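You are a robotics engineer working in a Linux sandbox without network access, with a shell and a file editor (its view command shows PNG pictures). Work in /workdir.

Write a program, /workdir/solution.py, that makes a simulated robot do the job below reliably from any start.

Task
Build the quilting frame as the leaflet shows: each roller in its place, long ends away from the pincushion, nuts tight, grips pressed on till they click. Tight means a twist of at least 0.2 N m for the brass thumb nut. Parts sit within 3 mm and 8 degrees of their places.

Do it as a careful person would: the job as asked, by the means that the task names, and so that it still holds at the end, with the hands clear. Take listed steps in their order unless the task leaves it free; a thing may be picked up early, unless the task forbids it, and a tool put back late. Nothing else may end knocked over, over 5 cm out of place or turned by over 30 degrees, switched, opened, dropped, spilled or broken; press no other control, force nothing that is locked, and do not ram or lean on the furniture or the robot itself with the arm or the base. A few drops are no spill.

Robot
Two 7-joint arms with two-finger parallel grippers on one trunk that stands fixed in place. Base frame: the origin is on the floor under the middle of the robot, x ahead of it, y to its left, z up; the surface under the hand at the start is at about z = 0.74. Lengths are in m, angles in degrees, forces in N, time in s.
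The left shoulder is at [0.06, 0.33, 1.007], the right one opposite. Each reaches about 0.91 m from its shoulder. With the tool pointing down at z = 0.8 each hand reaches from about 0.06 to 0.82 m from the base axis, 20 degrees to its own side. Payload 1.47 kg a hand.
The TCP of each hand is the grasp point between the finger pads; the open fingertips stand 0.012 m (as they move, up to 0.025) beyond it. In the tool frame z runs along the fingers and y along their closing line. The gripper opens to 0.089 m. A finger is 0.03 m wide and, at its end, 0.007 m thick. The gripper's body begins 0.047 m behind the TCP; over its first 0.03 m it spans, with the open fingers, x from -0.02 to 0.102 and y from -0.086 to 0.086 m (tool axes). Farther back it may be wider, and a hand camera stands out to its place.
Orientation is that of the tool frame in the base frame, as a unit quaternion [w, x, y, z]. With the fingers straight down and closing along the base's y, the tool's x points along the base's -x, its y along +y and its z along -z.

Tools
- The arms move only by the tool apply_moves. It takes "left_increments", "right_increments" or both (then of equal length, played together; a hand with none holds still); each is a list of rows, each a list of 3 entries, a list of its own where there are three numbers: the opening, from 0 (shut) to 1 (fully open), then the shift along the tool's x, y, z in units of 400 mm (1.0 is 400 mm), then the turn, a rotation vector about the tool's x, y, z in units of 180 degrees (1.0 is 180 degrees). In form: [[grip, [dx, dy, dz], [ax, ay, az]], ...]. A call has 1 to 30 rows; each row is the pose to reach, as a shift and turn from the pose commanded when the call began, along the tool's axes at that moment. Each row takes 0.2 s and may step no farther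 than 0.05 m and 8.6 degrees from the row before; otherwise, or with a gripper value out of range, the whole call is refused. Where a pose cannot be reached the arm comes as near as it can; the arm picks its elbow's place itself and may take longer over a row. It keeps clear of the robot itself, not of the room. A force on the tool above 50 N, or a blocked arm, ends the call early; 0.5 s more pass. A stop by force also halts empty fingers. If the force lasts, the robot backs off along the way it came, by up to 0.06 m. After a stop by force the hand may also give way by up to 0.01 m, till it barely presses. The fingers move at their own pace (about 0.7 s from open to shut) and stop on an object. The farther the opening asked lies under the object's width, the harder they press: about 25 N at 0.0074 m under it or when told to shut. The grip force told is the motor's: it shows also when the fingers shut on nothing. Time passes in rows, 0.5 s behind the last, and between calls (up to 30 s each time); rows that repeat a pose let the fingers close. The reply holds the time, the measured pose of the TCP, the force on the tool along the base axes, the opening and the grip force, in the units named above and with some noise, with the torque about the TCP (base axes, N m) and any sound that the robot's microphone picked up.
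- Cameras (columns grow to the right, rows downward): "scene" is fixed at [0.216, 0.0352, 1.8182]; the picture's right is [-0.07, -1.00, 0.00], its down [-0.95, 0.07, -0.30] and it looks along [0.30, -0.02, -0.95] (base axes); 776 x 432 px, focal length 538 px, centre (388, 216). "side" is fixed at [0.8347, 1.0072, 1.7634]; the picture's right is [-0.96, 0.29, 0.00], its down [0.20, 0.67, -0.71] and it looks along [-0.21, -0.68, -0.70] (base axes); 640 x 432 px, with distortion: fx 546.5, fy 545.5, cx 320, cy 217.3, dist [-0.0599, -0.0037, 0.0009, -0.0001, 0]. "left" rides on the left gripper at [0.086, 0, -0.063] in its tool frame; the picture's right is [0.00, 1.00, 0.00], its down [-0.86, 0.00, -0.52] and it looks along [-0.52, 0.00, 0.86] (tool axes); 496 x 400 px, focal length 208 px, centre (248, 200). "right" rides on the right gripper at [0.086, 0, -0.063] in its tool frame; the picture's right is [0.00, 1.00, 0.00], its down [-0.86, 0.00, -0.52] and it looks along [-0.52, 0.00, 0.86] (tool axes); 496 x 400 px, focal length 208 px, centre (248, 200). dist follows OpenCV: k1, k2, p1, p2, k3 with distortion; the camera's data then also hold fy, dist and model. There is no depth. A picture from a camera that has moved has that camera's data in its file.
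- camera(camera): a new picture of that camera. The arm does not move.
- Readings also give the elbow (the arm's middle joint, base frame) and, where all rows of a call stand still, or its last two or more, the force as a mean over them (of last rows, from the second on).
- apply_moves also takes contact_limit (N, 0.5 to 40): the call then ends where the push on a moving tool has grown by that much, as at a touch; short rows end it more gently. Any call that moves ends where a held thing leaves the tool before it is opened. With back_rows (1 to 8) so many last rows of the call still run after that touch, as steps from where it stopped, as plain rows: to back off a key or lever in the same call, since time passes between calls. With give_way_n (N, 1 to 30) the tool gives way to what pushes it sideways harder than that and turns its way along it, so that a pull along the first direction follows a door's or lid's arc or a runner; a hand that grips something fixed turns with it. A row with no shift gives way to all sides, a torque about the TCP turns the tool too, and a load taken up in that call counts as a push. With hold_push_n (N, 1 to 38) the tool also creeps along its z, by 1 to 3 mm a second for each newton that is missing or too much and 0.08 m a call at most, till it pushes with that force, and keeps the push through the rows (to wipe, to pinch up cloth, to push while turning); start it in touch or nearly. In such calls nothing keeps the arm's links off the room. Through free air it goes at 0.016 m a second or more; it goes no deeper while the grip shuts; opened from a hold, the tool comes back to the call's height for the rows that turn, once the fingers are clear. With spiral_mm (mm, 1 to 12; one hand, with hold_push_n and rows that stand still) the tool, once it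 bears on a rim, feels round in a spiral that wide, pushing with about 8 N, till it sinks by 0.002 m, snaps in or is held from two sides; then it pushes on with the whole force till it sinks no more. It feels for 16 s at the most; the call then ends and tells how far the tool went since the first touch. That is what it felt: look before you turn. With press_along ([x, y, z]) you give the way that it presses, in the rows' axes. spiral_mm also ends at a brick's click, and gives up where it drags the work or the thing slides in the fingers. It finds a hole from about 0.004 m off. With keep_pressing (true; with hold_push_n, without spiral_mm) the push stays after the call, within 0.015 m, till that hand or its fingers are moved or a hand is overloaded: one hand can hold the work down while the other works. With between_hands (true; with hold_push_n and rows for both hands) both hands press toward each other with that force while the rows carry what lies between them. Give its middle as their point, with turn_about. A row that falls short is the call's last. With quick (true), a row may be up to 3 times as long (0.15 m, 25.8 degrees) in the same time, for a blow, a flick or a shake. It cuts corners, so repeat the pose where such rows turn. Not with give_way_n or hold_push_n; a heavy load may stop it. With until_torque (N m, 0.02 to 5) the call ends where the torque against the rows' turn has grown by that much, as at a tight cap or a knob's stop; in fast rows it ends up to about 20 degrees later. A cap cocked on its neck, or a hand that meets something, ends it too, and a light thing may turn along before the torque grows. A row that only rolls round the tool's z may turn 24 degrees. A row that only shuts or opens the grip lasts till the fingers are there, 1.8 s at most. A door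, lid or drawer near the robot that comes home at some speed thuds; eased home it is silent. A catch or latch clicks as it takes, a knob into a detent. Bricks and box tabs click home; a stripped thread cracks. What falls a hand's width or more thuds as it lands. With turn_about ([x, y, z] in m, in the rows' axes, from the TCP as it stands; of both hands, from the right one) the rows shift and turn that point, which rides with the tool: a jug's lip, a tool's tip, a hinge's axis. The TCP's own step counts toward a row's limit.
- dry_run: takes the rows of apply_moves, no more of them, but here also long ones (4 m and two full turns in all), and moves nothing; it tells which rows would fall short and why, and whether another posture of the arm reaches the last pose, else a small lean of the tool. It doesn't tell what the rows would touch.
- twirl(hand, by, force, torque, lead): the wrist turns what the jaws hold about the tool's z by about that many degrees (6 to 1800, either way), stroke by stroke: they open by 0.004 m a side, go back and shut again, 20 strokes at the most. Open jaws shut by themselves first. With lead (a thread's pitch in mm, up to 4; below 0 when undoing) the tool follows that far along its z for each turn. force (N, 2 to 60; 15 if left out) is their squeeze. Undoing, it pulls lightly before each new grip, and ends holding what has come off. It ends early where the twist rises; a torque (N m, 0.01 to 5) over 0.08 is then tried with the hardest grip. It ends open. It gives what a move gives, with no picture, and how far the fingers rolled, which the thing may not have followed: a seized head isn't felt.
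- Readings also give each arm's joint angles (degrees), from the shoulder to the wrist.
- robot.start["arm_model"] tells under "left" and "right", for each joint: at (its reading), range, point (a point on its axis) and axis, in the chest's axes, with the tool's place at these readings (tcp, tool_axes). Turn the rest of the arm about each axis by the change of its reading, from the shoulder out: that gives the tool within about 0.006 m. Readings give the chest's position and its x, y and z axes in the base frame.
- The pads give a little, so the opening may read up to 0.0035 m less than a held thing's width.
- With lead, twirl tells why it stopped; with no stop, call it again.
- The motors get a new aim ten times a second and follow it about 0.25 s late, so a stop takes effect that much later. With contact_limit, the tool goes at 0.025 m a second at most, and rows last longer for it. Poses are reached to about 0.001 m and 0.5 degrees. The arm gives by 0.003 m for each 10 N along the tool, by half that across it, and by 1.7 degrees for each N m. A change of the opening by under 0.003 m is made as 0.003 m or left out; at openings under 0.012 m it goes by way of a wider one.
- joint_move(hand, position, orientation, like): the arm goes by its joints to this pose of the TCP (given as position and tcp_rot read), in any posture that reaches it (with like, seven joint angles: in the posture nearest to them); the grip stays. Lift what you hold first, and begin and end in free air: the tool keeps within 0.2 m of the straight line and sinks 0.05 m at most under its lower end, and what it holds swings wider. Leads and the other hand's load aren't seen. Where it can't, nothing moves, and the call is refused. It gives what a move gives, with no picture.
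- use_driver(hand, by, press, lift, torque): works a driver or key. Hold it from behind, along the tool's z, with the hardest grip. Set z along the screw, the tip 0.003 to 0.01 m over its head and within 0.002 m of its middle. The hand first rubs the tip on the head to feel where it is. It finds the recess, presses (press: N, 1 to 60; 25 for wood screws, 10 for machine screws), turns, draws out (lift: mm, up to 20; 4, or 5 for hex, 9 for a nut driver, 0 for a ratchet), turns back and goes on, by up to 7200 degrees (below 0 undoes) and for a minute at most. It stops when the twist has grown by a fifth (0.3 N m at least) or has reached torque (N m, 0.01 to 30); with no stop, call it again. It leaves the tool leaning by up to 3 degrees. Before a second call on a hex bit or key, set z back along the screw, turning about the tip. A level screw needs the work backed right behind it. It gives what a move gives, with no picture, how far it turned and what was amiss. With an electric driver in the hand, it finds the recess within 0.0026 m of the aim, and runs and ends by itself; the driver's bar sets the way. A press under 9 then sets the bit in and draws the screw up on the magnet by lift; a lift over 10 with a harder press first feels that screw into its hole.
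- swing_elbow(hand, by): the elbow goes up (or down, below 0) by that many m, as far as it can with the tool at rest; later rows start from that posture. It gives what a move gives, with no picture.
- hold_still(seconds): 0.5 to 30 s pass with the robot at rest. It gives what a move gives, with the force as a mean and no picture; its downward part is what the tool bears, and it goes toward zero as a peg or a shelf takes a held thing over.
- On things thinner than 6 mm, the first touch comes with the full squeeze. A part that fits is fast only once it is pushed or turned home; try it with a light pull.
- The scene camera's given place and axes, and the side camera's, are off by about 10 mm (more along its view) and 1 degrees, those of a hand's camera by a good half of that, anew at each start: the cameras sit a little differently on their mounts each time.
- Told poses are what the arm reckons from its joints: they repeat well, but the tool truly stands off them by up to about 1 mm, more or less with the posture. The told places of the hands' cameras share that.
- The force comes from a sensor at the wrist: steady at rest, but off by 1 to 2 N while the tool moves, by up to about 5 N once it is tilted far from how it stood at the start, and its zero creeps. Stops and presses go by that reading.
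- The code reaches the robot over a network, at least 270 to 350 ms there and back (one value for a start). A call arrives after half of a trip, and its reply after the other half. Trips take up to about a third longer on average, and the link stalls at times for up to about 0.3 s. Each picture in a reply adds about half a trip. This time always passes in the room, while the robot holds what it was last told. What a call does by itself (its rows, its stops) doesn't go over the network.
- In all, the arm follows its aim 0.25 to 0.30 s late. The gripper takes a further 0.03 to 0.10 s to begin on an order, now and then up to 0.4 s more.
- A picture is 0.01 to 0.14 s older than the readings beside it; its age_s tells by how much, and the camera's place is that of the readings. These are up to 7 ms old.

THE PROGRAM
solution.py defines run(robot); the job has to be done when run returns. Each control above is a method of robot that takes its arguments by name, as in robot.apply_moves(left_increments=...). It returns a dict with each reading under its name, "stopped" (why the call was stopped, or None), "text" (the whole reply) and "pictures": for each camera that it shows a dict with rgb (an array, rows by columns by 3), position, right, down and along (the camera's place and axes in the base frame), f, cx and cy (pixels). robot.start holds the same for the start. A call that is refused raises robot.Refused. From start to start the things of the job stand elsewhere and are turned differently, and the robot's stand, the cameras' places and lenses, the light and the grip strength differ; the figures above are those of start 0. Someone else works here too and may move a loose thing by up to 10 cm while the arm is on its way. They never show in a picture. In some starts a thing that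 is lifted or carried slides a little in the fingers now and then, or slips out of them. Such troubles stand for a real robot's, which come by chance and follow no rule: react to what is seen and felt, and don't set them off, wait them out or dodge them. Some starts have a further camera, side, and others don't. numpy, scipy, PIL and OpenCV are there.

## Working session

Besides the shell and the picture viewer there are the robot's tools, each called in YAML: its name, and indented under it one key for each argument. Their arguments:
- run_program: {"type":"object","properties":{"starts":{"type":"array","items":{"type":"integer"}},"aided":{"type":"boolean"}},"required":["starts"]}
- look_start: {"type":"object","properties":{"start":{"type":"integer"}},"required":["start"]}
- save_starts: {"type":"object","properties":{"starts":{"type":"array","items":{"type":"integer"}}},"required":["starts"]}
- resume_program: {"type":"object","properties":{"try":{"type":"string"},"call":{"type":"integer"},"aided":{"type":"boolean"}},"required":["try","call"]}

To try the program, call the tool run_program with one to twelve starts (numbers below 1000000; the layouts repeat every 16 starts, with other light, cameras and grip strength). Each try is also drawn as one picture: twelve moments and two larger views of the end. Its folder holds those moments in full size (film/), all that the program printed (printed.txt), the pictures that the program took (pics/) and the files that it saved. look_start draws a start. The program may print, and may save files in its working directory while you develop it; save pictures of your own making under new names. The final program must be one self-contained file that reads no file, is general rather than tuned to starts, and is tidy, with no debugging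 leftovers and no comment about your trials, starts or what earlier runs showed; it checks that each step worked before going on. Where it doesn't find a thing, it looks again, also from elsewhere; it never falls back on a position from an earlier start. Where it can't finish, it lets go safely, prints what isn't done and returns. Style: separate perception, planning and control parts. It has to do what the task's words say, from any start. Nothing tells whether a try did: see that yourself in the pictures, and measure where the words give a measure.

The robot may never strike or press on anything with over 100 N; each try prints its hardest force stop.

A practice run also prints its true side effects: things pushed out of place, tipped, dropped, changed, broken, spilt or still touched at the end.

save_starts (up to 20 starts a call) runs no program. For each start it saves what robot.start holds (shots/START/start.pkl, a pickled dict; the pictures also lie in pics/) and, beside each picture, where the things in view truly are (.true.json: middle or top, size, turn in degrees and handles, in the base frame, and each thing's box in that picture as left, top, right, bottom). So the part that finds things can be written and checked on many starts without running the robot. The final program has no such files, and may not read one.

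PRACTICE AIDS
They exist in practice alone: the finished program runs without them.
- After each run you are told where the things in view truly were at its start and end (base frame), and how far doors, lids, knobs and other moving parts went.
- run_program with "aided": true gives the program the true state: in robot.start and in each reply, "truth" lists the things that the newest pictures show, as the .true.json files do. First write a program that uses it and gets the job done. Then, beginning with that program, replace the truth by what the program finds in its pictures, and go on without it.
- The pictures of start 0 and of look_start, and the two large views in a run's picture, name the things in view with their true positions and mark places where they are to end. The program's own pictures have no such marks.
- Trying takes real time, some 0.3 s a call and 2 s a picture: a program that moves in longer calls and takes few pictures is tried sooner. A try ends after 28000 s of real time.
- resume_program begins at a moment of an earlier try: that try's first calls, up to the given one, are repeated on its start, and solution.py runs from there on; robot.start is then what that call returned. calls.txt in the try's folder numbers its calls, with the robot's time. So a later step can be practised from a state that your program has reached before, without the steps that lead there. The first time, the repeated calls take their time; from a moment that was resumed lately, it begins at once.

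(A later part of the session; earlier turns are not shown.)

```bash
cd /workdir && p(){ echo "== $1"; sed -n "$(( $2 - $3 )),$(( $2 + $4 ))p" runs/028_start$1/log.txt | grep -v camera | cut -c1-210; }; p 132 520 12 14; p 202 86 12 14; p 207 385 12 14; p 209 125 12 14
```

```text
== 132
  #351 t=695.1 apply l 6  p=[535.8, 67.8, 917.7] o=31.7 g=0.1 F=[0.1, -0.6, -1.0] T=[0.16, 0.01, -0.01]   
  #352 t=696.8 apply l 2  p=[535.9, 67.7, 917.7] o=88.4 g=0.1 F=[0.1, -0.5, -1.1] T=[0.15, 0.02, -0.01]   
  #353 t=699.4 joint l   p=[329.4, 420.1, 1080.3] o=88.4 g=0.2 F=[0.4, -0.1, -0.4] T=[0.02, 0.03, -0.01]   [1, -49, -14, 139, -9, 79, -8]
  #354 t=702.5 joint r   p=[534.3, 67.4, 924.4] o=88.7 g=0.1 F=[-0.3, 0.0, 0.8] T=[-0.06, 0.01, 0.01]   [49, 15, -9, 117, -11, 19, 21]
  #356 t=705.4 apply r 7  p=[534.8, 67.2, 819.9] o=88.7 g=0.0 F=[-0.2, -0.2, 0.5] T=[-0.03, 0.0, 0.02]   
  EXAM nut at [536.1, 67.9, 753.6] -> nut [537.5, 66.5, 753.4] tilt1 s0.50 TRUTH-mine [35.5, 70.5, -0.4] tilt 0 yaw -3.0 
  #358 t=708.6 apply r 3  p=[536.9, 65.8, 820.2] o=41.9 g=0.0 F=[-0.4, -0.2, 0.7] T=[-0.04, -0.01, 0.02]   
  #359 t=711.3 apply r 9 {'contact_limit': 4} p=[536.3, 66.4, 775.8] o=41.9 g=0.2 F=[-0.2, -0.1, 1.0] T=[-0.06, 0.03, 0.03]   
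  #360 t=713.0 apply r 2  p=[536.2, 66.4, 775.7] o=0.0 g=22.9 F=[-0.1, -0.2, 1.0] T=[-0.06, 0.04, 0.03]   
  #361 t=714.7 apply r 2  p=[536.2, 66.4, 775.8] o=41.2 g=0.0 F=[-0.1, -0.1, 1.0] T=[-0.06, 0.05, 0.03]   
PRINT Setback: the hand did not close on a nut.
  #362 t=717.0 apply r 7  p=[535.6, 65.8, 915.7] o=41.2 g=0.0 F=[-0.2, -0.4, 0.7] T=[-0.01, 0.01, 0.04]   
 LOOK [536.1, 67.9, 746.0]
  #363 t=718.7 apply r 2  p=[536.5, 65.8, 915.5] o=88.7 g=0.0 F=[-0.2, -0.1, 0.6] T=[-0.05, 0.01, 0.0]   
  #364 t=721.0 joint r   p=[495.6, 67.6, 897.7] o=88.7 g=0.1 F=[-0.4, 0.0, 0.5] T=[-0.02, -0.01, 0.02]   [49, 16, -2, 116, -42, 33, 80]
  EXAM nut at [469.1, 112.8, 753.5] -> None 
  EXAM nut at [574.1, 136.8, 753.5] -> nut [573.9, 136.1, 753.3] tilt0 s0.59 TRUTH-mine [-0.9, 0.9, -0.3] tilt 0 yaw -3.0 
STATE 365
CHOOSE nut [573.9, 136.1, 753.3] tilt0 s0.59 seat[-80.0, -78.2] left h-165 t-0 c0.8 up0.0 > h-75 t-0 c0.2 up0.0 
  #366 t=723.9 apply r 2  p=[495.3, 67.8, 915.6] o=88.7 g=0.1 F=[-0.2, 0.0, 0.5] T=[-0.03, 0.02, 0.0]   
  #367 t=727.0 joint r   p=[329.9, -260.3, 1079.6] o=88.7 g=0.1 F=[0.1, 0.0, 0.7] T=[-0.02, 0.02, 0.02]   [-52, -68, 34, 136, 37, 96, -28]
  #368 t=730.8 joint l   p=[574.5, 135.3, 921.9] o=88.4 g=0.1 F=[0.1, -0.4, -1.1] T=[0.06, 0.01, -0.01]   [18, 18, 4, 102, -1, 60, -143]
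  #370 t=733.6 apply l 7  p=[572.6, 136.6, 817.8] o=88.4 g=0.0 F=[0.5, -0.4, -0.8] T=[0.06, 0.05, -0.01]   
== 202
CHOOSE leg [467.4, 222.2, 766.2] tilt0 s0.81 seat[-80.0, 78.2] left h-45 t-0 c0.7 up0.0 > h-60 t0 c2.2 up12.5 
  #40 t=83.2 apply l 4  p=[527.7, 218.1, 918.7] o=27.2 g=0.0 F=[0.1, 0.0, -0.1] T=[-0.01, 0.0, -0.01]   
  #41 t=85.1 apply l 2  p=[527.8, 218.0, 918.6] o=88.8 g=0.0 F=[0.0, 0.0, -0.2] T=[-0.01, 0.0, -0.01]   
  #42 t=86.8 joint l   p=[467.2, 222.1, 940.0] o=88.8 g=0.0 F=[0.0, -0.5, -0.3] T=[0.03, 0.01, -0.02]   [12, -7, 3, 130, 0, 58, -30]
  #44 t=89.7 apply l 7  p=[467.6, 221.8, 835.6] o=88.8 g=0.0 F=[-0.2, 0.1, 0.2] T=[-0.02, -0.05, 0.0]   
  EXAM leg at [467.4, 222.2, 766.2] -> leg [466.7, 222.2, 766.2] tilt0 s0.50 TRUTH-mine [62.3, -3.2, 19.8] tilt 0 yaw -120.0 
  #46 t=92.5 apply l 3  p=[466.8, 222.3, 835.6] o=37.2 g=0.1 F=[-0.2, 0.0, 0.1] T=[-0.01, -0.05, -0.01]   
  #47 t=95.1 apply l 9 {'contact_limit': 4} p=[466.8, 222.5, 790.9] o=37.2 g=0.1 F=[-0.2, 0.1, 0.1] T=[-0.02, -0.04, -0.01]   
  #48 t=96.8 apply l 2  p=[466.8, 222.4, 790.9] o=0.0 g=20.0 F=[-0.1, 0.2, 0.1] T=[-0.03, -0.02, -0.01]   
  #49 t=98.5 apply l 2  p=[466.8, 222.4, 791.0] o=38.0 g=0.0 F=[-0.1, 0.1, 0.1] T=[-0.02, -0.02, -0.01]   
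PRINT Setback: the hand did not close on a leg.
  #50 t=100.6 apply l 6  p=[466.6, 222.6, 919.1] o=38.0 g=0.1 F=[0.0, 0.1, -0.2] T=[-0.02, -0.02, 0.0]   
 LOOK [467.4, 222.2, 746.0]
  #51 t=102.4 apply l 2  p=[466.7, 222.5, 919.3] o=88.8 g=0.0 F=[0.0, 0.1, -0.1] T=[-0.04, -0.01, -0.01]   
  #52 t=104.6 joint l   p=[457.0, 222.3, 906.8] o=88.8 g=0.1 F=[-0.3, 0.0, 0.0] T=[0.0, -0.06, 0.0]   [9, -18, 8, 152, -8, 26, 24]
  EXAM leg at [489.4, 293.7, 766.0] -> leg [490.1, 290.9, 766.1] tilt0 s0.89 TRUTH-mine [-0.1, 1.1, -0.1] tilt 0 yaw -90.0 
STATE 53
CHOOSE leg [490.1, 290.9, 766.1] tilt0 s0.89 seat[-80.0, 78.2] left h0 t0 c0.7 up0.0 > h-60 t-0 c2.2 up12.5 
  #54 t=107.4 apply l 2  p=[457.8, 222.3, 917.5] o=88.8 g=0.0 F=[0.0, 0.1, 0.0] T=[-0.03, 0.0, -0.01]   
  #55 t=109.1 joint l   p=[490.4, 290.8, 939.9] o=88.8 g=0.1 F=[0.0, 0.0, -0.1] T=[-0.02, -0.01, -0.01]   [14, -5, -8, 128, -1, 58, 6]
  #57 t=111.9 apply l 7  p=[490.3, 291.2, 836.1] o=88.8 g=0.0 F=[0.1, 0.0, 0.0] T=[0.0, 0.02, -0.01]   
  EXAM leg at [490.1, 290.9, 766.1] -> leg [489.8, 291.0, 766.1] tilt0 s0.84 TRUTH-mine [0.2, 1.0, -0.1] tilt 0 yaw -90.0 
== 207
CHOOSE bar [547.2, -293.1, 756.1] tilt13 s0.80 RELAY right h22 t0 c0.9 up0.0 > h90 t5 c0.6 up0.0 
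  #256 t=503.1 apply r 2  p=[604.1, 219.1, 915.3] o=26.0 g=0.1 F=[0.6, 0.5, -0.1] T=[-0.05, 0.05, -0.05]   
  #257 t=504.8 apply r 2  p=[604.0, 219.2, 915.4] o=88.7 g=0.0 F=[0.8, 0.5, 0.2] T=[-0.03, 0.1, -0.05]   
  #258 t=507.4 joint r   p=[545.3, -289.0, 932.2] o=88.7 g=0.0 F=[0.7, 0.2, 0.2] T=[-0.03, 0.11, -0.04]   [27, 4, -18, 120, -12, 55, -6]
  #260 t=510.3 apply r 7  p=[546.1, -289.3, 821.0] o=88.7 g=0.1 F=[0.5, 0.5, 0.1] T=[-0.08, 0.08, -0.03]   
  EXAM bar at [547.2, -293.1, 756.1] -> bar [546.0, -295.8, 757.3] tilt5 s0.71 TRUTH-mine [1.0, -1.2, -6.3] tilt 7 yaw 113.0 
  #262 t=513.4 apply r 3  p=[545.2, -293.7, 821.2] o=36.0 g=0.1 F=[0.4, 0.3, 0.1] T=[-0.05, 0.05, -0.02]   
  #263 t=516.1 apply r 9 {'contact_limit': 4} p=[545.6, -293.9, 778.3] o=36.0 g=0.2 F=[1.0, 0.7, 0.2] T=[-0.1, 0.13, -0.02]   
  #264 t=517.8 apply r 2  p=[546.9, -294.2, 781.1] o=0.0 g=20.0 F=[1.1, -0.1, 5.3] T=[-0.1, 0.05, -0.03]   
  #265 t=519.8 apply r 2  p=[546.8, -294.2, 781.3] o=36.0 g=0.0 F=[0.5, 0.3, 0.2] T=[-0.04, 0.08, -0.02]   
PRINT Setback: the hand did not close on a bar.
  #266 t=522.1 apply r 7  p=[545.0, -293.8, 919.5] o=36.0 g=0.2 F=[0.3, 0.3, 0.3] T=[-0.05, 0.06, -0.02]   
 LOOK [547.2, -293.1, 746.0]
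  #267 t=523.9 apply r 2  p=[545.3, -293.8, 919.0] o=88.7 g=0.0 F=[0.5, 0.6, 0.1] T=[-0.09, 0.07, -0.03]   
  #268 t=526.0 joint r   p=[506.5, -293.1, 898.3] o=88.7 g=0.1 F=[0.4, 0.7, 0.2] T=[-0.07, 0.07, -0.07]   [-8, -12, 13, 156, -3, 5, 8]
  EXAM bar at [560.3, -300.7, 752.0] -> bar [550.1, -305.1, 750.9] tilt12 s0.67 TRUTH-mine [1.9, 0.1, 0.1] tilt 6 yaw 111.0 
STATE 269
CHOOSE bar [550.1, -305.1, 750.9] tilt12 s0.67 RELAY right h20 t0 c2.7 up1.7 > h-90 t-5 c0.9 up0.0 
  #270 t=529.4 apply r 2  p=[506.2, -293.0, 914.9] o=88.7 g=0.1 F=[0.6, 0.7, 0.7] T=[-0.08, 0.12, -0.07]   
  #271 t=531.6 joint r   p=[567.0, -294.1, 934.4] o=88.7 g=0.0 F=[0.6, 0.6, 0.3] T=[-0.09, 0.1, -0.03]   [11, 8, -3, 114, -12, 57, -6]
  #273 t=534.6 apply r 7  p=[566.8, -294.7, 819.7] o=88.7 g=0.0 F=[0.7, 0.4, 0.3] T=[-0.05, 0.11, -0.03]   
  EXAM bar at [550.1, -305.1, 750.9] -> bar [551.5, -303.7, 753.1] tilt5 s0.76 TRUTH-mine [0.5, -1.3, -2.1] tilt 6 yaw 111.0 
== 209
  #64 t=130.8 apply l 4  p=[634.8, 169.1, 919.1] o=28.1 g=0.1 F=[-0.1, -0.4, -0.1] T=[0.05, -0.01, 0.01]   
  #65 t=132.4 apply l 2  p=[634.8, 169.0, 918.7] o=88.8 g=0.1 F=[-0.1, -0.4, -0.1] T=[0.06, -0.01, 0.01]   
  #66 t=135.0 joint l   p=[329.9, 419.8, 1079.8] o=88.8 g=0.0 F=[0.1, -0.4, -0.1] T=[0.08, 0.02, 0.0]   [1, -48, -14, 139, -9, 79, -8]
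  #67 t=137.2 joint r   p=[370.2, 55.5, 940.1] o=88.8 g=0.1 F=[-0.5, 0.2, -0.1] T=[0.0, -0.06, -0.01]   [37, 6, 14, 114, -2, 60, 23]
  #69 t=140.1 apply r 7  p=[370.8, 53.8, 835.7] o=88.8 g=0.0 F=[-0.7, 0.3, 0.0] T=[-0.05, -0.09, 0.0]   
  EXAM leg at [370.7, 54.1, 765.9] -> leg [369.5, 53.8, 765.7] tilt0 s0.51 TRUTH-mine [47.5, -0.8, 0.3] tilt 0 yaw -90.0 
  #71 t=142.8 apply r 3  p=[369.7, 54.3, 835.9] o=37.2 g=0.1 F=[-0.3, 0.5, 0.2] T=[-0.07, -0.03, 0.0]   
  #72 t=145.5 apply r 9 {'contact_limit': 4} p=[369.9, 54.1, 791.1] o=37.2 g=0.0 F=[-0.3, 0.4, 0.1] T=[-0.06, -0.04, 0.01]   
  #73 t=147.2 apply r 2  p=[369.8, 54.1, 791.1] o=0.0 g=20.6 F=[-0.5, 0.3, 0.2] T=[-0.05, -0.07, 0.01]   
  #74 t=148.9 apply r 2  p=[369.8, 54.1, 791.1] o=37.9 g=0.1 F=[-0.3, 0.3, 0.3] T=[-0.05, -0.03, 0.01]   
PRINT Setback: the hand did not close on a leg.
  #75 t=150.9 apply r 6  p=[369.7, 53.9, 918.9] o=37.9 g=0.1 F=[0.0, 0.2, -0.1] T=[-0.03, -0.01, 0.01]   
 LOOK [370.7, 54.1, 746.0]
  #76 t=152.7 apply r 2  p=[370.0, 54.1, 919.3] o=88.8 g=0.1 F=[-0.2, 0.0, -0.1] T=[0.0, -0.02, 0.01]   
  #77 t=154.9 joint r   p=[344.6, 23.3, 897.9] o=88.8 g=0.0 F=[-0.3, 1.2, 0.0] T=[-0.15, -0.04, -0.07]   [41, -10, 12, 155, 7, 4, -4]
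  EXAM leg at [436.7, -8.2, 766.0] -> leg [433.5, -4.8, 765.9] tilt0 s0.81 TRUTH-mine [0.5, -0.2, 0.1] tilt 0 yaw -94.0 
STATE 78
CHOOSE leg [417.9, 54.1, 765.9] tilt0 s0.86 seat[140.0, -78.2] right h75 t-0 c0.6 up0.0 > h45 t-0 c2.1 up12.5 
  #79 t=158.1 apply r 2  p=[344.5, 22.6, 916.2] o=88.8 g=0.1 F=[0.4, 1.4, -0.3] T=[-0.15, 0.05, -0.04]   
  #80 t=160.4 joint r   p=[418.5, 54.2, 940.2] o=88.8 g=0.1 F=[-0.7, -0.2, -0.2] T=[0.03, -0.08, 0.0]   [38, 12, 10, 107, -2, 61, -26]
  #82 t=163.3 apply r 7  p=[416.9, 54.0, 835.6] o=88.8 g=0.1 F=[-0.4, 0.1, -0.2] T=[-0.02, -0.04, 0.01]   
  EXAM leg at [417.9, 54.1, 765.9] -> leg [416.6, 53.5, 766.0] tilt0 s0.88 TRUTH-mine [0.4, -0.5, 0.0] tilt 0 yaw -90.0 
```

```bash
cd /workdir && p(){ echo "== $1"; sed -n "$(( $2 - $3 )),$(( $2 + $4 ))p" runs/028_start$1/log.txt | grep -v camera | cut -c1-250; }; p 204 390 12 26; p 205 811 12 22
```

```text
== 204
STATE 257
CHOOSE bar [426.3, 147.0, 752.4] tilt1 s0.00 seat[-80.0, 0.0] left h-90 t0 c2.7 up0.0 > h0 t0 c0.4 up3.4 
  #258 t=501.0 apply r 6  p=[425.1, 77.4, 919.2] o=26.1 g=0.0 F=[-0.2, -0.6, -0.6] T=[0.1, -0.02, -0.01]   
  #259 t=502.8 apply r 2  p=[425.4, 77.6, 919.3] o=88.8 g=0.1 F=[-0.4, -0.6, -0.8] T=[0.11, -0.04, -0.02]   
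  #260 t=505.3 joint r   p=[330.0, -259.8, 1079.9] o=88.8 g=0.0 F=[-0.2, -0.3, -0.6] T=[0.05, -0.03, 0.01]   [-45, -64, 32, 137, 33, 92, -23]
  #261 t=507.6 joint l   p=[425.9, 146.0, 921.9] o=88.8 g=0.0 F=[-0.7, -0.3, -1.2] T=[0.04, -0.08, 0.0]   [22, -9, 5, 134, 1, 54, -64]
  #263 t=510.0 apply l 5  p=[425.6, 147.5, 852.2] o=88.8 g=0.0 F=[-0.3, -0.6, -1.0] T=[0.09, -0.03, -0.01]   
  EXAM bar at [426.3, 147.0, 752.4] -> bar [426.4, 147.0, 750.8] tilt0 s0.89 TRUTH-mine [0.6, 0.0, 1.2] tilt 0 yaw 180.0 
  #265 t=512.4 apply l 3  p=[426.8, 146.8, 852.6] o=27.7 g=0.1 F=[-0.6, -0.8, -0.8] T=[0.13, -0.08, -0.01]   
  #266 t=516.5 apply l 17 {'contact_limit': 4} p=[426.9, 146.3, 782.8] o=27.7 g=0.0 F=[-0.9, 0.2, 0.3] T=[0.09, -0.12, 0.0] STOP stopped in row 17 (left hand): the force on the tool changed by as much as was asked; the commanded pose now lies on the 
PRINT Setback: the hand met something over a bar.
  #267 t=518.8 apply l 7  p=[425.6, 146.9, 919.3] o=27.7 g=0.0 F=[-0.3, -0.8, -0.8] T=[0.13, -0.03, -0.01]   
STATE 267
CHOOSE bar [426.4, 147.0, 750.8] tilt0 s0.00 seat[-80.0, 0.0] left h90 t-0 c3.4 up0.0 > h0 t0 c0.4 up3.4 
  #268 t=521.1 apply l 2  p=[425.9, 146.7, 919.1] o=88.8 g=0.1 F=[-0.3, -0.7, -1.0] T=[0.12, -0.03, -0.01]   
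  #269 t=525.7 joint l   p=[426.3, 147.0, 922.9] o=88.8 g=0.0 F=[-0.7, -0.3, -0.8] T=[0.04, -0.09, 0.0]   [20, -9, 7, 134, 1, 54, 116]
  EXAM bar at [436.2, 174.9, 752.0] -> bar [436.9, 175.5, 751.2] tilt0 s0.85 TRUTH-mine [0.1, -0.5, 0.8] tilt 0 yaw 179.0 
PRINT Setback: a bar is not where it was.
STATE 270
CHOOSE bar [499.1, -288.7, 752.8] tilt1 s0.92 RELAY right h8 t0 c1.0 up0.0 > h90 t-0 c0.8 up0.0 
  #271 t=531.4 joint l   p=[330.0, 419.8, 1080.6] o=88.8 g=0.1 F=[-0.7, -0.6, -0.9] T=[0.1, -0.12, 0.01]   [1, -48, -14, 139, -9, 79, -9]
  #272 t=533.7 joint r   p=[498.9, -288.6, 922.9] o=88.8 g=0.1 F=[-0.6, -0.5, -0.7] T=[0.09, -0.08, 0.01]   [4, -2, 1, 127, 1, 55, -4]
  #274 t=536.5 apply r 7  p=[498.6, -289.4, 818.5] o=88.8 g=0.0 F=[-0.3, -0.4, -0.6] T=[0.06, -0.04, 0.01]   
  EXAM bar at [499.1, -288.7, 752.8] -> bar [498.9, -288.8, 749.0] tilt2 s0.90 TRUTH-mine [0.1, -0.2, 3.0] tilt 0 yaw 98.0 
  #276 t=538.8 apply r 3  p=[499.5, -288.6, 818.6] o=36.3 g=0.1 F=[-0.4, -0.5, -0.7] T=[0.07, -0.06, 0.01]   
  #277 t=541.7 apply r 10 {'contact_limit': 4} p=[499.3, -289.0, 771.1] o=36.3 g=0.1 F=[-0.2, 0.0, -0.6] T=[0.01, -0.01, 0.01]   
  #278 t=543.4 apply r 2  p=[499.1, -289.0, 771.1] o=20.1 g=28.0 F=[-0.2, -0.2, -0.5] T=[0.03, -0.02, 0.0]   
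  #279 t=545.7 apply r 7  p=[499.3, -289.0, 926.6] o=20.1 g=28.2 F=[-0.3, -0.1, -0.6] T=[0.02, -0.04, 0.0]   
 TOOK bar [498.9, -288.8, 749.0] tilt2 s0.92 place h90 t2 c0.8 up0.0 
  #280 t=548.0 joint r   p=[425.2, -133.5, 923.0] o=20.1 g=27.9 F=[-0.6, -0.4, -0.8] T=[0.05, -0.08, 0.0]   [18, -8, 10, 134, 3, 53, -64]
 HELD shift [-0.5, -0.1, -0.9] turn [ 0.   1.4 -0. ] 
  #282 t=550.3 apply r 4  p=[425.3, -131.9, 823.1] o=20.1 g=27.8 F=[-0.7, -0.4, -0.8] T=[0.05, -0.06, 0.01]   
  #283 t=553.7 apply r 11 {'contact_limit': 3} p=[425.9, -132.7, 774.4] o=20.1 g=28.1 F=[-0.6, -0.1, -0.1] T=[-0.05, -0.09, 0.01] STOP stopped in row 11 (right hand): the force on the tool changed by as much as was asked; the commanded pose now lies 
== 205
  #603 t=1243.0 apply r 15 {'quick': True, 'until_torque': 0.22} p=[754.6, -72.2, 885.3] o=25.3 g=28.0 F=[1.3, -8.2, -0.6] T=[-0.09, -0.06, 0.03]   
  #604 t=1247.4 apply r 14 {'quick': True} p=[754.1, -68.0, 886.2] o=35.2 g=0.0 F=[0.0, 0.1, -0.9] T=[0.05, 0.01, 0.0]   
  #605 t=1251.9 apply r 15 {'quick': True, 'until_torque': 0.22} p=[753.8, -70.3, 886.3] o=25.3 g=27.7 F=[-0.1, -5.5, -0.2] T=[-0.17, -0.03, 0.14]   
  #606 t=1256.3 apply r 14 {'quick': True} p=[754.6, -68.5, 887.1] o=35.2 g=0.1 F=[-0.5, 0.1, -0.7] T=[0.05, -0.06, -0.05]   
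  #607 t=1258.7 apply r 15 {'quick': True, 'until_torque': 0.22} p=[753.5, -65.6, 886.3] o=25.3 g=27.8 F=[0.7, 0.9, -0.3] T=[0.16, 0.03, -0.06] STOP stopped in row 6 (right hand): the torque grew by the amount asked; the commanded pose is now the mea
  #608 t=1260.3 apply r 4 {'quick': True} p=[753.6, -68.7, 885.1] o=35.2 g=0.1 F=[0.4, 0.1, -0.9] T=[0.04, 0.02, 0.01]   
  #610 t=1262.3 apply r 2 {'quick': True} p=[754.5, -69.5, 885.9] o=35.2 g=0.0 F=[0.3, -0.7, -0.7] T=[0.14, 0.04, 0.01]   
  #611 t=1263.5 apply r 2  p=[754.4, -69.5, 886.0] o=35.2 g=0.2 F=[0.2, -0.2, -0.9] T=[0.1, 0.02, 0.0]   
 NUT [753.2, -67.4, 855.3]  TRUTH-mine [-157.2, -9.6, 2.2] tilt 0 yaw 125.0 
  #613 t=1267.9 apply r 15 {'quick': True, 'until_torque': 0.22} p=[756.5, -73.5, 893.0] o=0.0 g=21.4 F=[-0.3, -0.5, -0.7] T=[0.04, -0.09, 0.02] STOP stopped in row 14 (right hand): the held thing left the tool; the commanded pose is now the measured
PRINT Setback: the right arm was stopped in row 14 (right hand): the held thing left the tool; the commanded pose is now the measured one.
  #614 t=1269.1 apply r 2  p=[756.6, -73.2, 915.1] o=0.0 g=22.3 F=[-0.3, -0.2, -0.8] T=[0.0, -0.09, 0.01]   
STATE 614
STROKES ('right', 30, 92, -44) 
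  #615 t=1271.3 apply r 2  p=[756.7, -73.2, 916.1] o=88.9 g=0.1 F=[-0.2, -0.3, -0.7] T=[0.01, -0.08, 0.01]   
  #616 t=1273.5 joint r   p=[747.4, -62.4, 915.2] o=88.9 g=0.1 F=[-0.1, -0.1, -0.8] T=[0.03, -0.06, -0.01]   [21, 37, 0, 86, -2, 27, 2]
  #617 t=1274.9 apply r 3  p=[747.5, -62.3, 909.7] o=34.8 g=0.1 F=[0.0, -0.1, -0.5] T=[0.02, -0.04, -0.01]   
  #619 t=1278.8 apply r 2 {'quick': True} p=[736.7, -74.1, 910.3] o=34.8 g=0.0 F=[0.3, -0.1, -0.6] T=[0.03, -0.01, 0.0]   
  #620 t=1280.5 apply r 4 {'quick': True} p=[737.4, -73.9, 910.2] o=34.8 g=0.0 F=[0.4, -0.3, -0.7] T=[0.04, 0.0, 0.01]   
  #622 t=1283.3 apply r 8 {'quick': True} p=[740.4, -77.5, 910.0] o=34.8 g=0.0 F=[0.2, 0.1, -0.4] T=[0.02, 0.02, 0.0]   
  #623 t=1284.6 apply r 2  p=[740.4, -77.1, 910.1] o=34.8 g=0.1 F=[0.1, -0.4, -0.6] T=[0.09, 0.01, -0.01]   
 NUT [741.0, -74.6, 850.1]  TRUTH-mine [-156.0, -1.4, 7.4] tilt 0 yaw 123.0 
  #625 t=1286.2 apply r 1  p=[741.2, -77.2, 902.4] o=34.8 g=0.1 F=[0.2, -0.5, -1.1] T=[0.12, 0.03, 0.0]   
  #626 t=1288.0 apply r 5 {'contact_limit': 4} p=[741.1, -76.9, 881.1] o=34.8 g=0.2 F=[0.1, -0.1, -0.3] T=[0.03, 0.0, -0.01]   
  #627 t=1290.5 apply r 15 {'quick': True, 'until_torque': 0.22} p=[740.0, -76.1, 881.1] o=25.3 g=28.8 F=[-1.0, -0.4, 0.1] T=[0.12, 0.02, -0.01] STOP stopped in row 6 (right hand): the torque grew by the amount asked; the commanded pose is now the me
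  #628 t=1292.2 apply r 4 {'quick': True} p=[739.7, -77.1, 881.9] o=35.6 g=0.1 F=[0.1, 0.0, -0.5] T=[0.03, -0.01, -0.01]   
  #630 t=1294.1 apply r 3 {'quick': True} p=[742.1, -76.9, 883.1] o=35.6 g=0.1 F=[0.3, -0.1, -0.5] T=[0.07, 0.04, 0.0]   
  #631 t=1295.3 apply r 2  p=[741.7, -77.0, 882.2] o=35.6 g=0.0 F=[0.1, -0.3, -0.6] T=[0.08, 0.02, -0.01]   
```

```bash
cd /workdir && grep -n "STROKES\|TIGHT\| NUT " runs/028_start205/log.txt | cut -c1-200; sed -n 745,806p runs/028_start205/log.txt | grep -v camera | cut -c1-170; sed -n '/^def locate_nut/,/^def \|^class /p' src/4_detection.py src/3_perception.py
```

```text
578:STROKES ('left', 0, -36, -180) 
591: NUT [741.8, 157.0, 856.4]  TRUTH-mine [0.2, -0.0, 1.1] tilt 0 yaw -143.0 
600: NUT [741.8, 157.1, 856.4]  TRUTH-mine [0.2, -0.1, 1.1] tilt 0 yaw 73.0 
613: NUT [741.4, 156.8, 854.7]  TRUTH-mine [0.6, 0.2, 0.8] tilt 0 yaw -143.0 
626: NUT [741.1, 156.7, 853.4]  TRUTH-mine [0.9, 0.3, 1.1] tilt 0 yaw 0.0 
639: NUT [740.7, 157.1, 851.1]  TRUTH-mine [1.3, 0.9, 1.4] tilt 0 yaw 145.0 
650: NUT [740.1, 158.4, 848.8]  TRUTH-mine [1.9, -0.4, 2.7] tilt 0 yaw -167.0 
655: TIGHT TRUTH-mine [1.9, -0.4, 2.7] tilt 0 yaw 175.0 
657:STROKES ('left', 0, 64, -104) 
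669: NUT [584.5, 150.4, 856.4]  TRUTH-mine [1.5, 0.6, 1.1] tilt 0 yaw 149.0 
678: NUT [585.0, 150.9, 856.4]  TRUTH-mine [1.0, 0.1, 1.1] tilt 0 yaw -20.0 
691: NUT [584.9, 151.1, 854.5]  TRUTH-mine [1.1, -0.1, 1.0] tilt 0 yaw 29.0 
704: NUT [584.2, 150.7, 853.1]  TRUTH-mine [0.8, 0.3, 0.4] tilt 0 yaw 78.0 
717: NUT [583.9, 151.1, 850.7]  TRUTH-mine [1.1, -0.1, 0.8] tilt 0 yaw 130.0 
722: TIGHT TRUTH-mine [1.1, -0.1, 0.8] tilt 0 yaw 124.0 
724:STROKES ('right', 30, 92, -44) 
737: NUT [751.1, -60.9, 858.9]  TRUTH-mine [-156.1, -7.1, -1.4] tilt 0 yaw 125.0 
746: NUT [751.6, -61.4, 857.0]  TRUTH-mine [-155.6, -7.6, 0.5] tilt 0 yaw 125.0 
759: NUT [750.7, -63.3, 854.3]  TRUTH-mine [-155.7, -6.7, 3.2] tilt 0 yaw 125.0 
772: NUT [750.4, -66.1, 854.7]  TRUTH-mine [-156.4, -6.9, 2.8] tilt 0 yaw 125.0 
785: NUT [752.0, -67.1, 853.8]  TRUTH-mine [-156.0, -7.9, 3.7] tilt 0 yaw 125.0 
798: NUT [754.6, -65.9, 855.2]  TRUTH-mine [-154.6, -11.1, 2.3] tilt 0 yaw 126.0 
809: NUT [753.2, -67.4, 855.3]  TRUTH-mine [-157.2, -9.6, 2.2] tilt 0 yaw 125.0 
814:STROKES ('right', 30, 92, -44) 
825: NUT [741.0, -74.6, 850.1]  TRUTH-mine [-156.0, -1.4, 7.4] tilt 0 yaw 123.0 
834: NUT [740.7, -75.4, 847.7]  TRUTH-mine [-155.7, -0.6, 9.8] tilt 0 yaw 123.0 
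839: TIGHT TRUTH-mine [-155.7, -0.6, 9.8] tilt 0 yaw 123.0 cpu2.6
841:STROKES ('left', 0, 48, -120) 
854: NUT [583.5, -76.0, 856.5]  TRUTH-mine [1.5, -0.0, 1.0] tilt 0 yaw 123.0 
863: NUT [583.9, -75.8, 856.4]  TRUTH-mine [1.1, -0.2, 1.1] tilt 0 yaw -45.0 
876: NUT [583.6, -75.7, 854.5]  TRUTH-mine [1.4, 0.7, 1.0] tilt 0 yaw 3.0 
889: NUT [583.3, -75.5, 852.6]  TRUTH-mine [0.7, 0.5, 0.9] tilt 0 yaw 53.0 
902: NUT [582.9, -75.2, 850.6]  TRUTH-mine [1.1, 0.2, 0.9] tilt 0 yaw 107.0 
907: TIGHT TRUTH-mine [1.1, 0.2, 0.9] tilt 0 yaw 98.0 
 NUT [751.6, -61.4, 857.0]  TRUTH-mine [-155.6, -7.6, 0.5] tilt 0 yaw 125.0 
  #555 t=1091.4 apply r 15 {'quick': True, 'until_torque': 0.22} p=[749.5, -59.9, 888.2] o=26.0 g=27.9 F=[0.9, -1.3, -0.1] T=[-0.07, 0.04, -0.07]   
  #556 t=1095.4 apply r 14 {'quick': True} p=[750.6, -64.0, 887.5] o=34.8 g=0.1 F=[0.1, -0.2, -1.0] T=[0.08, 0.0, -0.01]   
  #557 t=1099.4 apply r 15 {'quick': True, 'until_torque': 0.22} p=[750.0, -60.6, 888.0] o=25.3 g=28.1 F=[2.3, -1.4, 0.9] T=[-0.06, 0.09, -0.01]   
  #558 t=1103.3 apply r 14 {'quick': True} p=[751.2, -64.4, 887.5] o=35.2 g=0.1 F=[0.7, -0.3, -0.8] T=[0.09, 0.09, 0.03]   
  #559 t=1107.4 apply r 15 {'quick': True, 'until_torque': 0.22} p=[749.9, -61.8, 887.0] o=26.0 g=28.2 F=[-0.2, -3.0, -0.5] T=[-0.08, 0.01, -0.01]   
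  #560 t=1111.2 apply r 14 {'quick': True} p=[752.3, -63.9, 888.5] o=34.8 g=0.0 F=[0.5, -0.1, 1.3] T=[-0.06, 0.08, 0.03]   
  #561 t=1115.6 apply r 15 {'quick': True, 'until_torque': 0.22} p=[750.1, -63.0, 886.3] o=25.3 g=27.5 F=[-1.2, -3.8, -0.1] T=[-0.17, 0.12, 0.0]   
  #562 t=1117.8 apply r 4 {'quick': True} p=[750.1, -63.1, 886.3] o=35.2 g=0.0 F=[0.4, -0.3, -0.3] T=[0.02, 0.01, -0.02]   
  #564 t=1121.8 apply r 12 {'quick': True} p=[750.6, -60.6, 887.0] o=35.2 g=0.1 F=[0.0, -0.6, -0.7] T=[0.11, 0.0, -0.01]   
  #565 t=1123.0 apply r 2  p=[750.5, -60.2, 887.1] o=35.2 g=0.1 F=[0.0, -0.2, -0.6] T=[0.07, 0.0, -0.01]   
 NUT [750.7, -63.3, 854.3]  TRUTH-mine [-155.7, -6.7, 3.2] tilt 0 yaw 125.0 
  #567 t=1127.3 apply r 15 {'quick': True, 'until_torque': 0.22} p=[750.0, -68.3, 886.5] o=25.3 g=27.5 F=[-1.5, -7.5, 1.9] T=[-0.18, 0.07, -0.01]   
  #568 t=1131.7 apply r 14 {'quick': True} p=[750.7, -66.5, 884.8] o=35.2 g=0.1 F=[0.0, -0.1, -0.6] T=[0.05, 0.01, -0.01]   
  #569 t=1135.7 apply r 15 {'quick': True, 'until_torque': 0.22} p=[750.0, -66.5, 885.1] o=26.0 g=27.9 F=[-0.4, -4.4, -0.8] T=[-0.11, 0.04, -0.01]   
  #570 t=1140.2 apply r 14 {'quick': True} p=[750.6, -66.2, 884.5] o=34.8 g=0.1 F=[0.2, -0.4, -0.9] T=[0.11, 0.03, -0.01]   
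  #571 t=1144.6 apply r 15 {'quick': True, 'until_torque': 0.22} p=[749.7, -66.3, 884.5] o=25.3 g=27.7 F=[0.3, -3.8, -0.2] T=[-0.1, 0.02, -0.01]   
  #572 t=1148.5 apply r 14 {'quick': True} p=[751.0, -66.1, 885.0] o=35.2 g=0.0 F=[0.2, -0.4, -0.9] T=[0.11, 0.02, -0.01]   
  #573 t=1152.6 apply r 15 {'quick': True, 'until_torque': 0.22} p=[749.8, -66.9, 884.1] o=25.5 g=28.0 F=[-2.1, -5.5, 0.2] T=[-0.05, 0.02, 0.01]   
  #574 t=1154.8 apply r 4 {'quick': True} p=[749.8, -67.0, 884.1] o=34.8 g=0.0 F=[-0.1, -0.2, -0.9] T=[-0.02, -0.06, -0.01]   
  #576 t=1158.8 apply r 12 {'quick': True} p=[749.3, -60.6, 883.9] o=34.8 g=0.0 F=[-0.1, -0.2, -0.6] T=[0.06, -0.02, -0.02]   
  #577 t=1160.0 apply r 2  p=[749.4, -60.6, 884.2] o=34.8 g=0.0 F=[-0.2, 0.0, -0.6] T=[0.05, -0.03, -0.03]   
 NUT [750.4, -66.1, 854.7]  TRUTH-mine [-156.4, -6.9, 2.8] tilt 0 yaw 125.0 
  #579 t=1166.3 apply r 15 {'quick': True, 'until_torque': 0.22} p=[750.2, -72.7, 884.2] o=25.3 g=27.9 F=[-0.2, -8.8, -0.9] T=[-0.06, -0.13, 0.04]   
  #580 t=1170.5 apply r 14 {'quick': True} p=[750.9, -68.9, 885.4] o=35.2 g=0.0 F=[-0.3, 0.1, -0.8] T=[0.05, -0.04, -0.05]   
  #581 t=1174.7 apply r 15 {'quick': True, 'until_torque': 0.22} p=[749.4, -70.7, 883.9] o=25.5 g=28.2 F=[-2.4, -5.9, -0.6] T=[-0.1, -0.06, -0.03]   
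  #582 t=1179.1 apply r 14 {'quick': True} p=[750.3, -69.0, 884.4] o=35.6 g=0.0 F=[-0.2, 0.1, -1.3] T=[0.08, -0.02, -0.04]   
  #583 t=1183.6 apply r 15 {'quick': True, 'until_torque': 0.22} p=[749.5, -71.3, 883.9] o=25.3 g=27.7 F=[-2.5, -7.2, 0.2] T=[-0.06, -0.07, 0.0]   
  #584 t=1188.0 apply r 14 {'quick': True} p=[750.4, -68.7, 883.8] o=35.2 g=0.1 F=[0.2, -0.1, -0.7] T=[0.06, 0.02, -0.01]   
  #585 t=1192.3 apply r 15 {'quick': True, 'until_torque': 0.22} p=[749.7, -72.6, 883.6] o=25.3 g=27.6 F=[-0.9, -7.7, -0.7] T=[-0.19, 0.07, -0.03]   
  #586 t=1194.6 apply r 4 {'quick': True} p=[749.7, -72.7, 883.6] o=35.2 g=0.1 F=[0.1, 0.0, -1.0] T=[-0.06, -0.05, -0.02]   
  #588 t=1199.0 apply r 12 {'quick': True} p=[749.3, -61.1, 884.5] o=35.2 g=0.1 F=[-0.2, 0.0, -1.0] T=[0.06, -0.02, -0.03]   
  #589 t=1201.1 apply r 2  p=[748.5, -59.9, 884.8] o=35.2 g=0.0 F=[0.0, -0.2, -0.9] T=[0.08, 0.01, -0.02]   
 NUT [752.0, -67.1, 853.8]  TRUTH-mine [-156.0, -7.9, 3.7] tilt 0 yaw 125.0 
  #591 t=1206.2 apply r 15 {'quick': True, 'until_torque': 0.22} p=[751.8, -74.0, 885.2] o=25.5 g=28.1 F=[-1.5, -8.5, 1.0] T=[-0.19, 0.05, -0.02]   
  #592 t=1210.5 apply r 14 {'quick': True} p=[752.5, -70.4, 884.1] o=34.8 g=0.0 F=[-0.1, 0.4, -1.2] T=[0.04, 0.0, -0.01]   
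  #593 t=1214.6 apply r 15 {'quick': True, 'until_torque': 0.22} p=[751.5, -73.0, 884.2] o=25.3 g=27.9 F=[-2.0, -8.3, 0.4] T=[-0.07, -0.06, 0.0]   
  #594 t=1219.0 apply r 14 {'quick': True} p=[752.3, -69.8, 883.9] o=35.2 g=0.0 F=[-0.4, 0.0, -1.0] T=[0.07, -0.04, -0.04]   
  #595 t=1223.0 apply r 15 {'quick': True, 'until_torque': 0.22} p=[751.6, -73.8, 883.7] o=25.3 g=28.0 F=[-2.8, -9.1, 1.2] T=[-0.18, -0.02, 0.01]   
  #596 t=1227.3 apply r 14 {'quick': True} p=[752.6, -70.7, 885.4] o=35.2 g=0.0 F=[0.0, -0.4, -0.6] T=[0.1, 0.0, -0.01]   
  #597 t=1231.3 apply r 15 {'quick': True, 'until_torque': 0.22} p=[751.9, -74.3, 883.4] o=25.3 g=28.1 F=[-1.0, -9.1, 0.7] T=[-0.19, 0.03, -0.02]   
  #598 t=1233.6 apply r 4 {'quick': True} p=[751.8, -74.4, 883.5] o=35.2 g=0.1 F=[0.1, 0.0, -0.8] T=[-0.04, -0.03, -0.02]   
  #600 t=1237.5 apply r 12 {'quick': True} p=[749.9, -60.4, 883.2] o=35.2 g=0.0 F=[-0.2, -0.2, -0.7] T=[0.06, -0.03, -0.03]   
  #601 t=1238.7 apply r 2  p=[750.2, -61.3, 883.1] o=35.2 g=0.1 F=[0.1, -0.3, -0.9] T=[0.1, 0.02, -0.01]   
 NUT [754.6, -65.9, 855.2]  TRUTH-mine [-154.6, -11.1, 2.3] tilt 0 yaw 126.0 
  #603 t=1243.0 apply r 15 {'quick': True, 'until_torque': 0.22} p=[754.6, -72.2, 885.3] o=25.3 g=28.0 F=[1.3, -8.2, -0.6] T=[-0.09, -0.06, 0.03]   
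  #604 t=1247.4 apply r 14 {'quick': True} p=[754.1, -68.0, 886.2] o=35.2 g=0.0 F=[0.0, 0.1, -0.9] T=[0.05, 0.01, 0.0]   
  #605 t=1251.9 apply r 15 {'quick': True, 'until_torque': 0.22} p=[753.8, -70.3, 886.3] o=25.3 g=27.7 F=[-0.1, -5.5, -0.2] T=[-0.17, -0.03, 0.14]   
  #606 t=1256.3 apply r 14 {'quick': True} p=[754.6, -68.5, 887.1] o=35.2 g=0.1 F=[-0.5, 0.1, -0.7] T=[0.05, -0.06, -0.05]   
  #607 t=1258.7 apply r 15 {'quick': True, 'until_torque': 0.22} p=[753.5, -65.6, 886.3] o=25.3 g=27.8 F=[0.7, 0.9, -0.3] T=[0.16, 0.03, -0.06] STOP stopped in row 6 (rig
  #608 t=1260.3 apply r 4 {'quick': True} p=[753.6, -68.7, 885.1] o=35.2 g=0.1 F=[0.4, 0.1, -0.9] T=[0.04, 0.02, 0.01]   
  #610 t=1262.3 apply r 2 {'quick': True} p=[754.5, -69.5, 885.9] o=35.2 g=0.0 F=[0.3, -0.7, -0.7] T=[0.14, 0.04, 0.01]   
def locate_nut(views, guess, height_spread):
    """The foot of a nut that sits on its stud."""
    fit = fit_shape(views, NUTS.shape, make_pose(guess), np.array([0.003, 0.003, height_spread, 0.1, 0.1, 0.1]), (5, 3, 2, 1.5, 1.5))
    return fit.pose[:3, 3] if fit.support > 0.4 else guess


# ======================================================================================
# Perception
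# ======================================================================================

@dataclass
class Mount:
```

```bash
cd /workdir && cat src/3_perception.py
```

```text
# ======================================================================================
# Perception
# ======================================================================================

@dataclass
class Mount:
    """How a camera sits on its hand, and how the place that its pictures tell differs from the design."""
    pose: np.ndarray = field(default_factory=DESIGN_MOUNT.copy)  # the true one, in the tool's frame
    on_hand: np.ndarray = field(default_factory=ORIGIN.copy)  # the part of the difference that turns with the hand
    in_room: np.ndarray = field(default_factory=ORIGIN.copy)  # the part that does not

    def tool(self, picture):
        """The tool's pose when a picture was taken."""
        axes = np.c_[picture["right"], picture["down"], picture["along"]]
        tool = make_pose(picture["position"], Rotation.from_matrix(axes).as_matrix()) @ inverse(DESIGN_MOUNT)
        return shifted(tool, -tool[:3, :3] @ self.on_hand - self.in_room)


class View:
    """A picture of a hand camera, with the true place of that camera."""

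    def __init__(self, picture, mount, opening, side=None):
        self.tool = mount.tool(picture)
        self.focal = picture["f"]
        self.centre = np.array([picture["cx"], picture["cy"]]) - 0.5
        self.rgb = np.asarray(picture["rgb"], np.float32)
        self.smooth = cv2.GaussianBlur(self.rgb, (0, 0), 0.6)
        self.opening, self.side = opening, side
        self.pose = self.tool @ mount.pose
        self.eye = self.pose[:3, 3]
        self.fingers = self.silhouette(finger_solids(opening) + [HOUSING], self.tool)

    def in_camera(self, points):
        return (points - self.eye) @ self.pose[:3, :3]

    def project(self, points):
        p = self.in_camera(points)
        return self.centre + self.focal * p[..., :2] / np.maximum(p[..., 2:], 0.005)

    def rays(self, pixels):
        p = (np.asarray(pixels, float) - self.centre) / self.focal
        return np.concatenate([p, np.ones_like(p[..., :1])], -1) @ self.pose[:3, :3].T

    def on_level(self, pixels, z):
        """Where the rays of pixels meet the level plane at a height."""
        rays = self.rays(pixels)
        return self.eye + rays * (z - self.eye[2]) / np.minimum(rays[..., 2:], -0.05)

    def on_mat_level(self):
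        """For every pixel the point that it shows if that lies as high as the mat."""
        return np.float32(self.on_level(np.moveaxis(np.mgrid[:self.rgb.shape[0], :self.rgb.shape[1]][::-1], 0, -1), MAT))

    def inside(self, pixels, border=2):
        return np.all((pixels > border) & (pixels < np.array(self.rgb.shape[1::-1]) - 1 - border), -1)

    def silhouette(self, solids, pose):
        mask = np.zeros(self.rgb.shape[:2], np.uint8)
        for solid in solids:
            pixels = np.clip(self.project(carry(pose, solid.corners)), -3000, 3000)
            cv2.fillConvexPoly(mask, cv2.convexHull(np.round(pixels * 8).astype(np.int32)), 1, shift=3)
        return mask.astype(bool)

    def clear_of_hand(self, points, skin=-0.0008):
        """Whether each point lies in the picture and is not hidden by the fingers."""
        to_tool = inverse(self.tool)
        eye, local = carry(to_tool, self.eye), carry(to_tool, points)
        clear = self.inside(self.project(points), 3) & (self.in_camera(points)[:, 2] > 0.02)
        for solid in finger_solids(self.opening) + [HOUSING]:
            clear &= ~solid.hides(eye, local, skin)
        return clear

    def normals(self, points, tangents):
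        """The pixels of edge points and the directions across the edges there."""
        pixels = self.project(points)
        along = unit(self.project(points + 1e-4 * tangents) - pixels)
        return pixels, np.stack([-along[..., 1], along[..., 0]], -1)

    def find_edges(self, pixels, normals, reach):
        """For each pixel the offset along its normal to the best edge, and that edge's contrast."""
        steps = np.arange(-reach - 1.5, reach + 1.6, 0.5)
        profile = 0
        for aside in (-0.8, 0, 0.8):
            at = (pixels + aside * normals[:, ::-1] * (1, -1))[:, None] + normals[:, None] * steps[:, None]
            at = at.astype(np.float32)
            profile = profile + cv2.remap(self.smooth, at[..., 0], at[..., 1], cv2.INTER_CUBIC, borderMode=cv2.BORDER_REPLICATE) / 3
        contrast = np.linalg.norm(profile[:, 4:] - profile[:, :-4], axis=2) / np.sqrt(3)
        before, here, after, steps = contrast[:, :-2], contrast[:, 1:-1], contrast[:, 2:], steps[3:-3]
        merit = ((here >= before) & (here > after)) * np.sqrt(here) * np.exp(-0.5 * (steps / reach) ** 2)
        rows, best = np.arange(len(pixels)), merit.argmax(1)
        a, b, c = before[rows, best], here[rows, best], after[rows, best]
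        offsets = steps[best] + 0.25 * np.clip((c - a) / np.maximum(2 * b - a - c, 1e-6), -1, 1)
        return offsets, np.where(merit[rows, best] > 0, b, 0)


MIN_CONTRAST = 5.0


def edge_rows(view, points, pixels, normals, about):
    """How each edge point moves across its edge in the picture when its body shifts and turns."""
    depth = view.in_camera(points)[:, 2:]
    slope = (view.focal * normals @ view.pose[:3, :2].T - ((pixels - view.centre) * normals).sum(1, keepdims=True) * view.pose[:3, 2]) / depth
    return np.c_[slope, np.cross(points - about, slope)]


def robust_step(rows, offsets, weights, information, pull, scale):
    """The shift and turn that best explain the edges' offsets, with a prior and outliers set aside."""
    step = np.zeros(6)
    for softness in (3 * scale, 1.5 * scale, scale, scale):
        w = weights / (1 + ((offsets - rows @ step) / softness) ** 2) ** 2
        normal = (rows.T * w) @ rows + information
        step = np.linalg.solve(normal, (rows.T * w) @ offsets + information @ pull)
    return step


def apply_step(pose, step, about):
    return shifted(turned(pose, cv2.Rodrigues(step[3:])[0], about), step[:3])


def visible_edges(view, shape, pose, others=()):
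    points, tangents = shape.outline(carry(inverse(pose), view.eye))
    points, tangents = carry(pose, points), tangents @ pose[:3, :3].T
    seen = view.clear_of_hand(points)
    for other, other_pose in others:
        to_other = inverse(other_pose)
        seen &= ~other.hides(carry(to_other, view.eye), carry(to_other, points), -0.0005)
    return points[seen], tangents[seen]


@dataclass
class Fit:
    pose: np.ndarray
    support: float  # the share of the visible outline that lies on edges in the pictures
    count: int  # how many outline points were visible


def fit_shape(views, shape, pose, spread, reaches=(6, 3, 2, 1.5), axes=np.eye(3), others=(), prior=None):
    """Moves a shape till its outline lies on the pictures' edges.

    spread tells how far off the prior pose may be, along the given axes (m) and about them (degrees).
    others are (shape, pose) pairs that may hide it.
    """
    prior = pose if prior is None else prior
    middle = shape.middle()
    frame = np.kron(np.eye(2), axes)
    information = frame @ np.diag(np.r_[spread[:3], np.radians(spread[3:])] ** -2.0) @ frame.T
    support, count = 0.0, 0
    for reach in reaches:
        about, found = carry(pose, middle), []
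        for view in views:
            points, tangents = visible_edges(view, shape, pose, others)
            if len(points):
                pixels, normals = view.normals(points, tangents)
                found.append((edge_rows(view, points, pixels, normals, about), *view.find_edges(pixels, normals, reach)))
        if not found:
            return Fit(pose, 0.0, 0)
        rows, offsets, contrast = (np.concatenate(column) for column in zip(*found))
        pull = np.r_[carry(prior, middle) - about, np.radians(turn_vector(prior[:3, :3] @ pose[:3, :3].T))]
        weights = (contrast > MIN_CONTRAST) * np.minimum(contrast / 20, 1)
        step = robust_step(rows, offsets, weights, information, pull, max(0.7, reach / 2.5))
        pose = apply_step(pose, step, about)
        on_edge = (np.abs(offsets - rows @ step) < 0.9) * np.clip(contrast / MIN_CONTRAST - 0.8, 0, 1)
        support, count = float(on_edge.mean()), len(rows)
    return Fit(pose, support, count)


def camera_on_hand(pictures):
    """Finds a camera's pose in the tool's frame from the outline of the open fingers in a few pictures."""
    brightest = np.max([np.asarray(p["rgb"]) for p in pictures], axis=0)
    mean = np.mean([np.asarray(p["rgb"], np.float32) for p in pictures], axis=0)
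    view = View(dict(pictures[0], rgb=mean), Mount(), FULL_OPENING)
    view.pose, view.eye = DESIGN_MOUNT, DESIGN_MOUNT[:3, 3]
    lines = [(np.multiply(a, (1e-3, s * 1e-3, 1e-3)), np.multiply(b, (1e-3, s * 1e-3, 1e-3)))[::s] for a, b in FINGER_LINES for s in (1, -1)]
    spread = [np.linspace(a, b, max(3, int(norm(b - a) / 0.0008))) for a, b in lines]
    points = np.concatenate(spread)
    tangents = np.concatenate([np.tile(unit(p[-1] - p[0]), (len(p), 1)) for p in spread])

    dark = cv2.GaussianBlur((brightest.max(2) < 75).astype(np.float32), (0, 0), 1.5)
    shifts = np.array(list(itertools.product(np.arange(-0.020, 0.0201, 0.002), repeat=3)))
    pixels, normals = view.normals(points[::4] + shifts[:, None], tangents[::4])
    sides = [cv2.remap(dark, *np.float32(pixels + 3 * s * normals).transpose(2, 0, 1), cv2.INTER_LINEAR) for s in (1, -1)]
    hand = make_pose(shifts[(sides[0] - sides[1]).mean(1).argmax()])

    information = np.diag(np.r_[[0.01] * 3, np.radians([1.0] * 3)] ** -2.0)
    for reach in (6, 5, 4, 3, 2, 2):
        moved = carry(hand, points)
        pixels, normals = view.normals(moved, tangents @ hand[:3, :3].T)
        offsets, contrast = view.find_edges(pixels, normals, reach)
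        rows = edge_rows(view, moved, pixels, normals, view.eye)
        pull = np.r_[view.eye - carry(hand, view.eye), -np.radians(turn_vector(hand[:3, :3]))]
        weights = 10 * view.inside(pixels) * np.clip(contrast / 20 - 0.5, 0, 1)
        step = robust_step(rows, offsets, weights, information, pull, reach / 4)
        hand = apply_step(hand, step, view.eye)
    return inverse(hand) @ DESIGN_MOUNT


def calibrate_mount(pictures):
    """The mount of a camera, from pictures of a hand that is turned in different ways, each with the TCP as it was read."""
    tools = [Mount().tool(picture) for picture in pictures]
    rows = np.concatenate([np.c_[tool[:3, :3], np.eye(3)] for tool in tools])
    differences = np.concatenate([tool[:3, 3] - picture["tcp"] for tool, picture in zip(tools, pictures)])
    information = np.diag(np.repeat([0.02, 0.5], 3) ** 2)  # the noise of a reading over the likely size of each part
    offsets = np.linalg.solve(rows.T @ rows + information, rows.T @ differences)
    return Mount(camera_on_hand(pictures), offsets[:3], offsets[3:])
```

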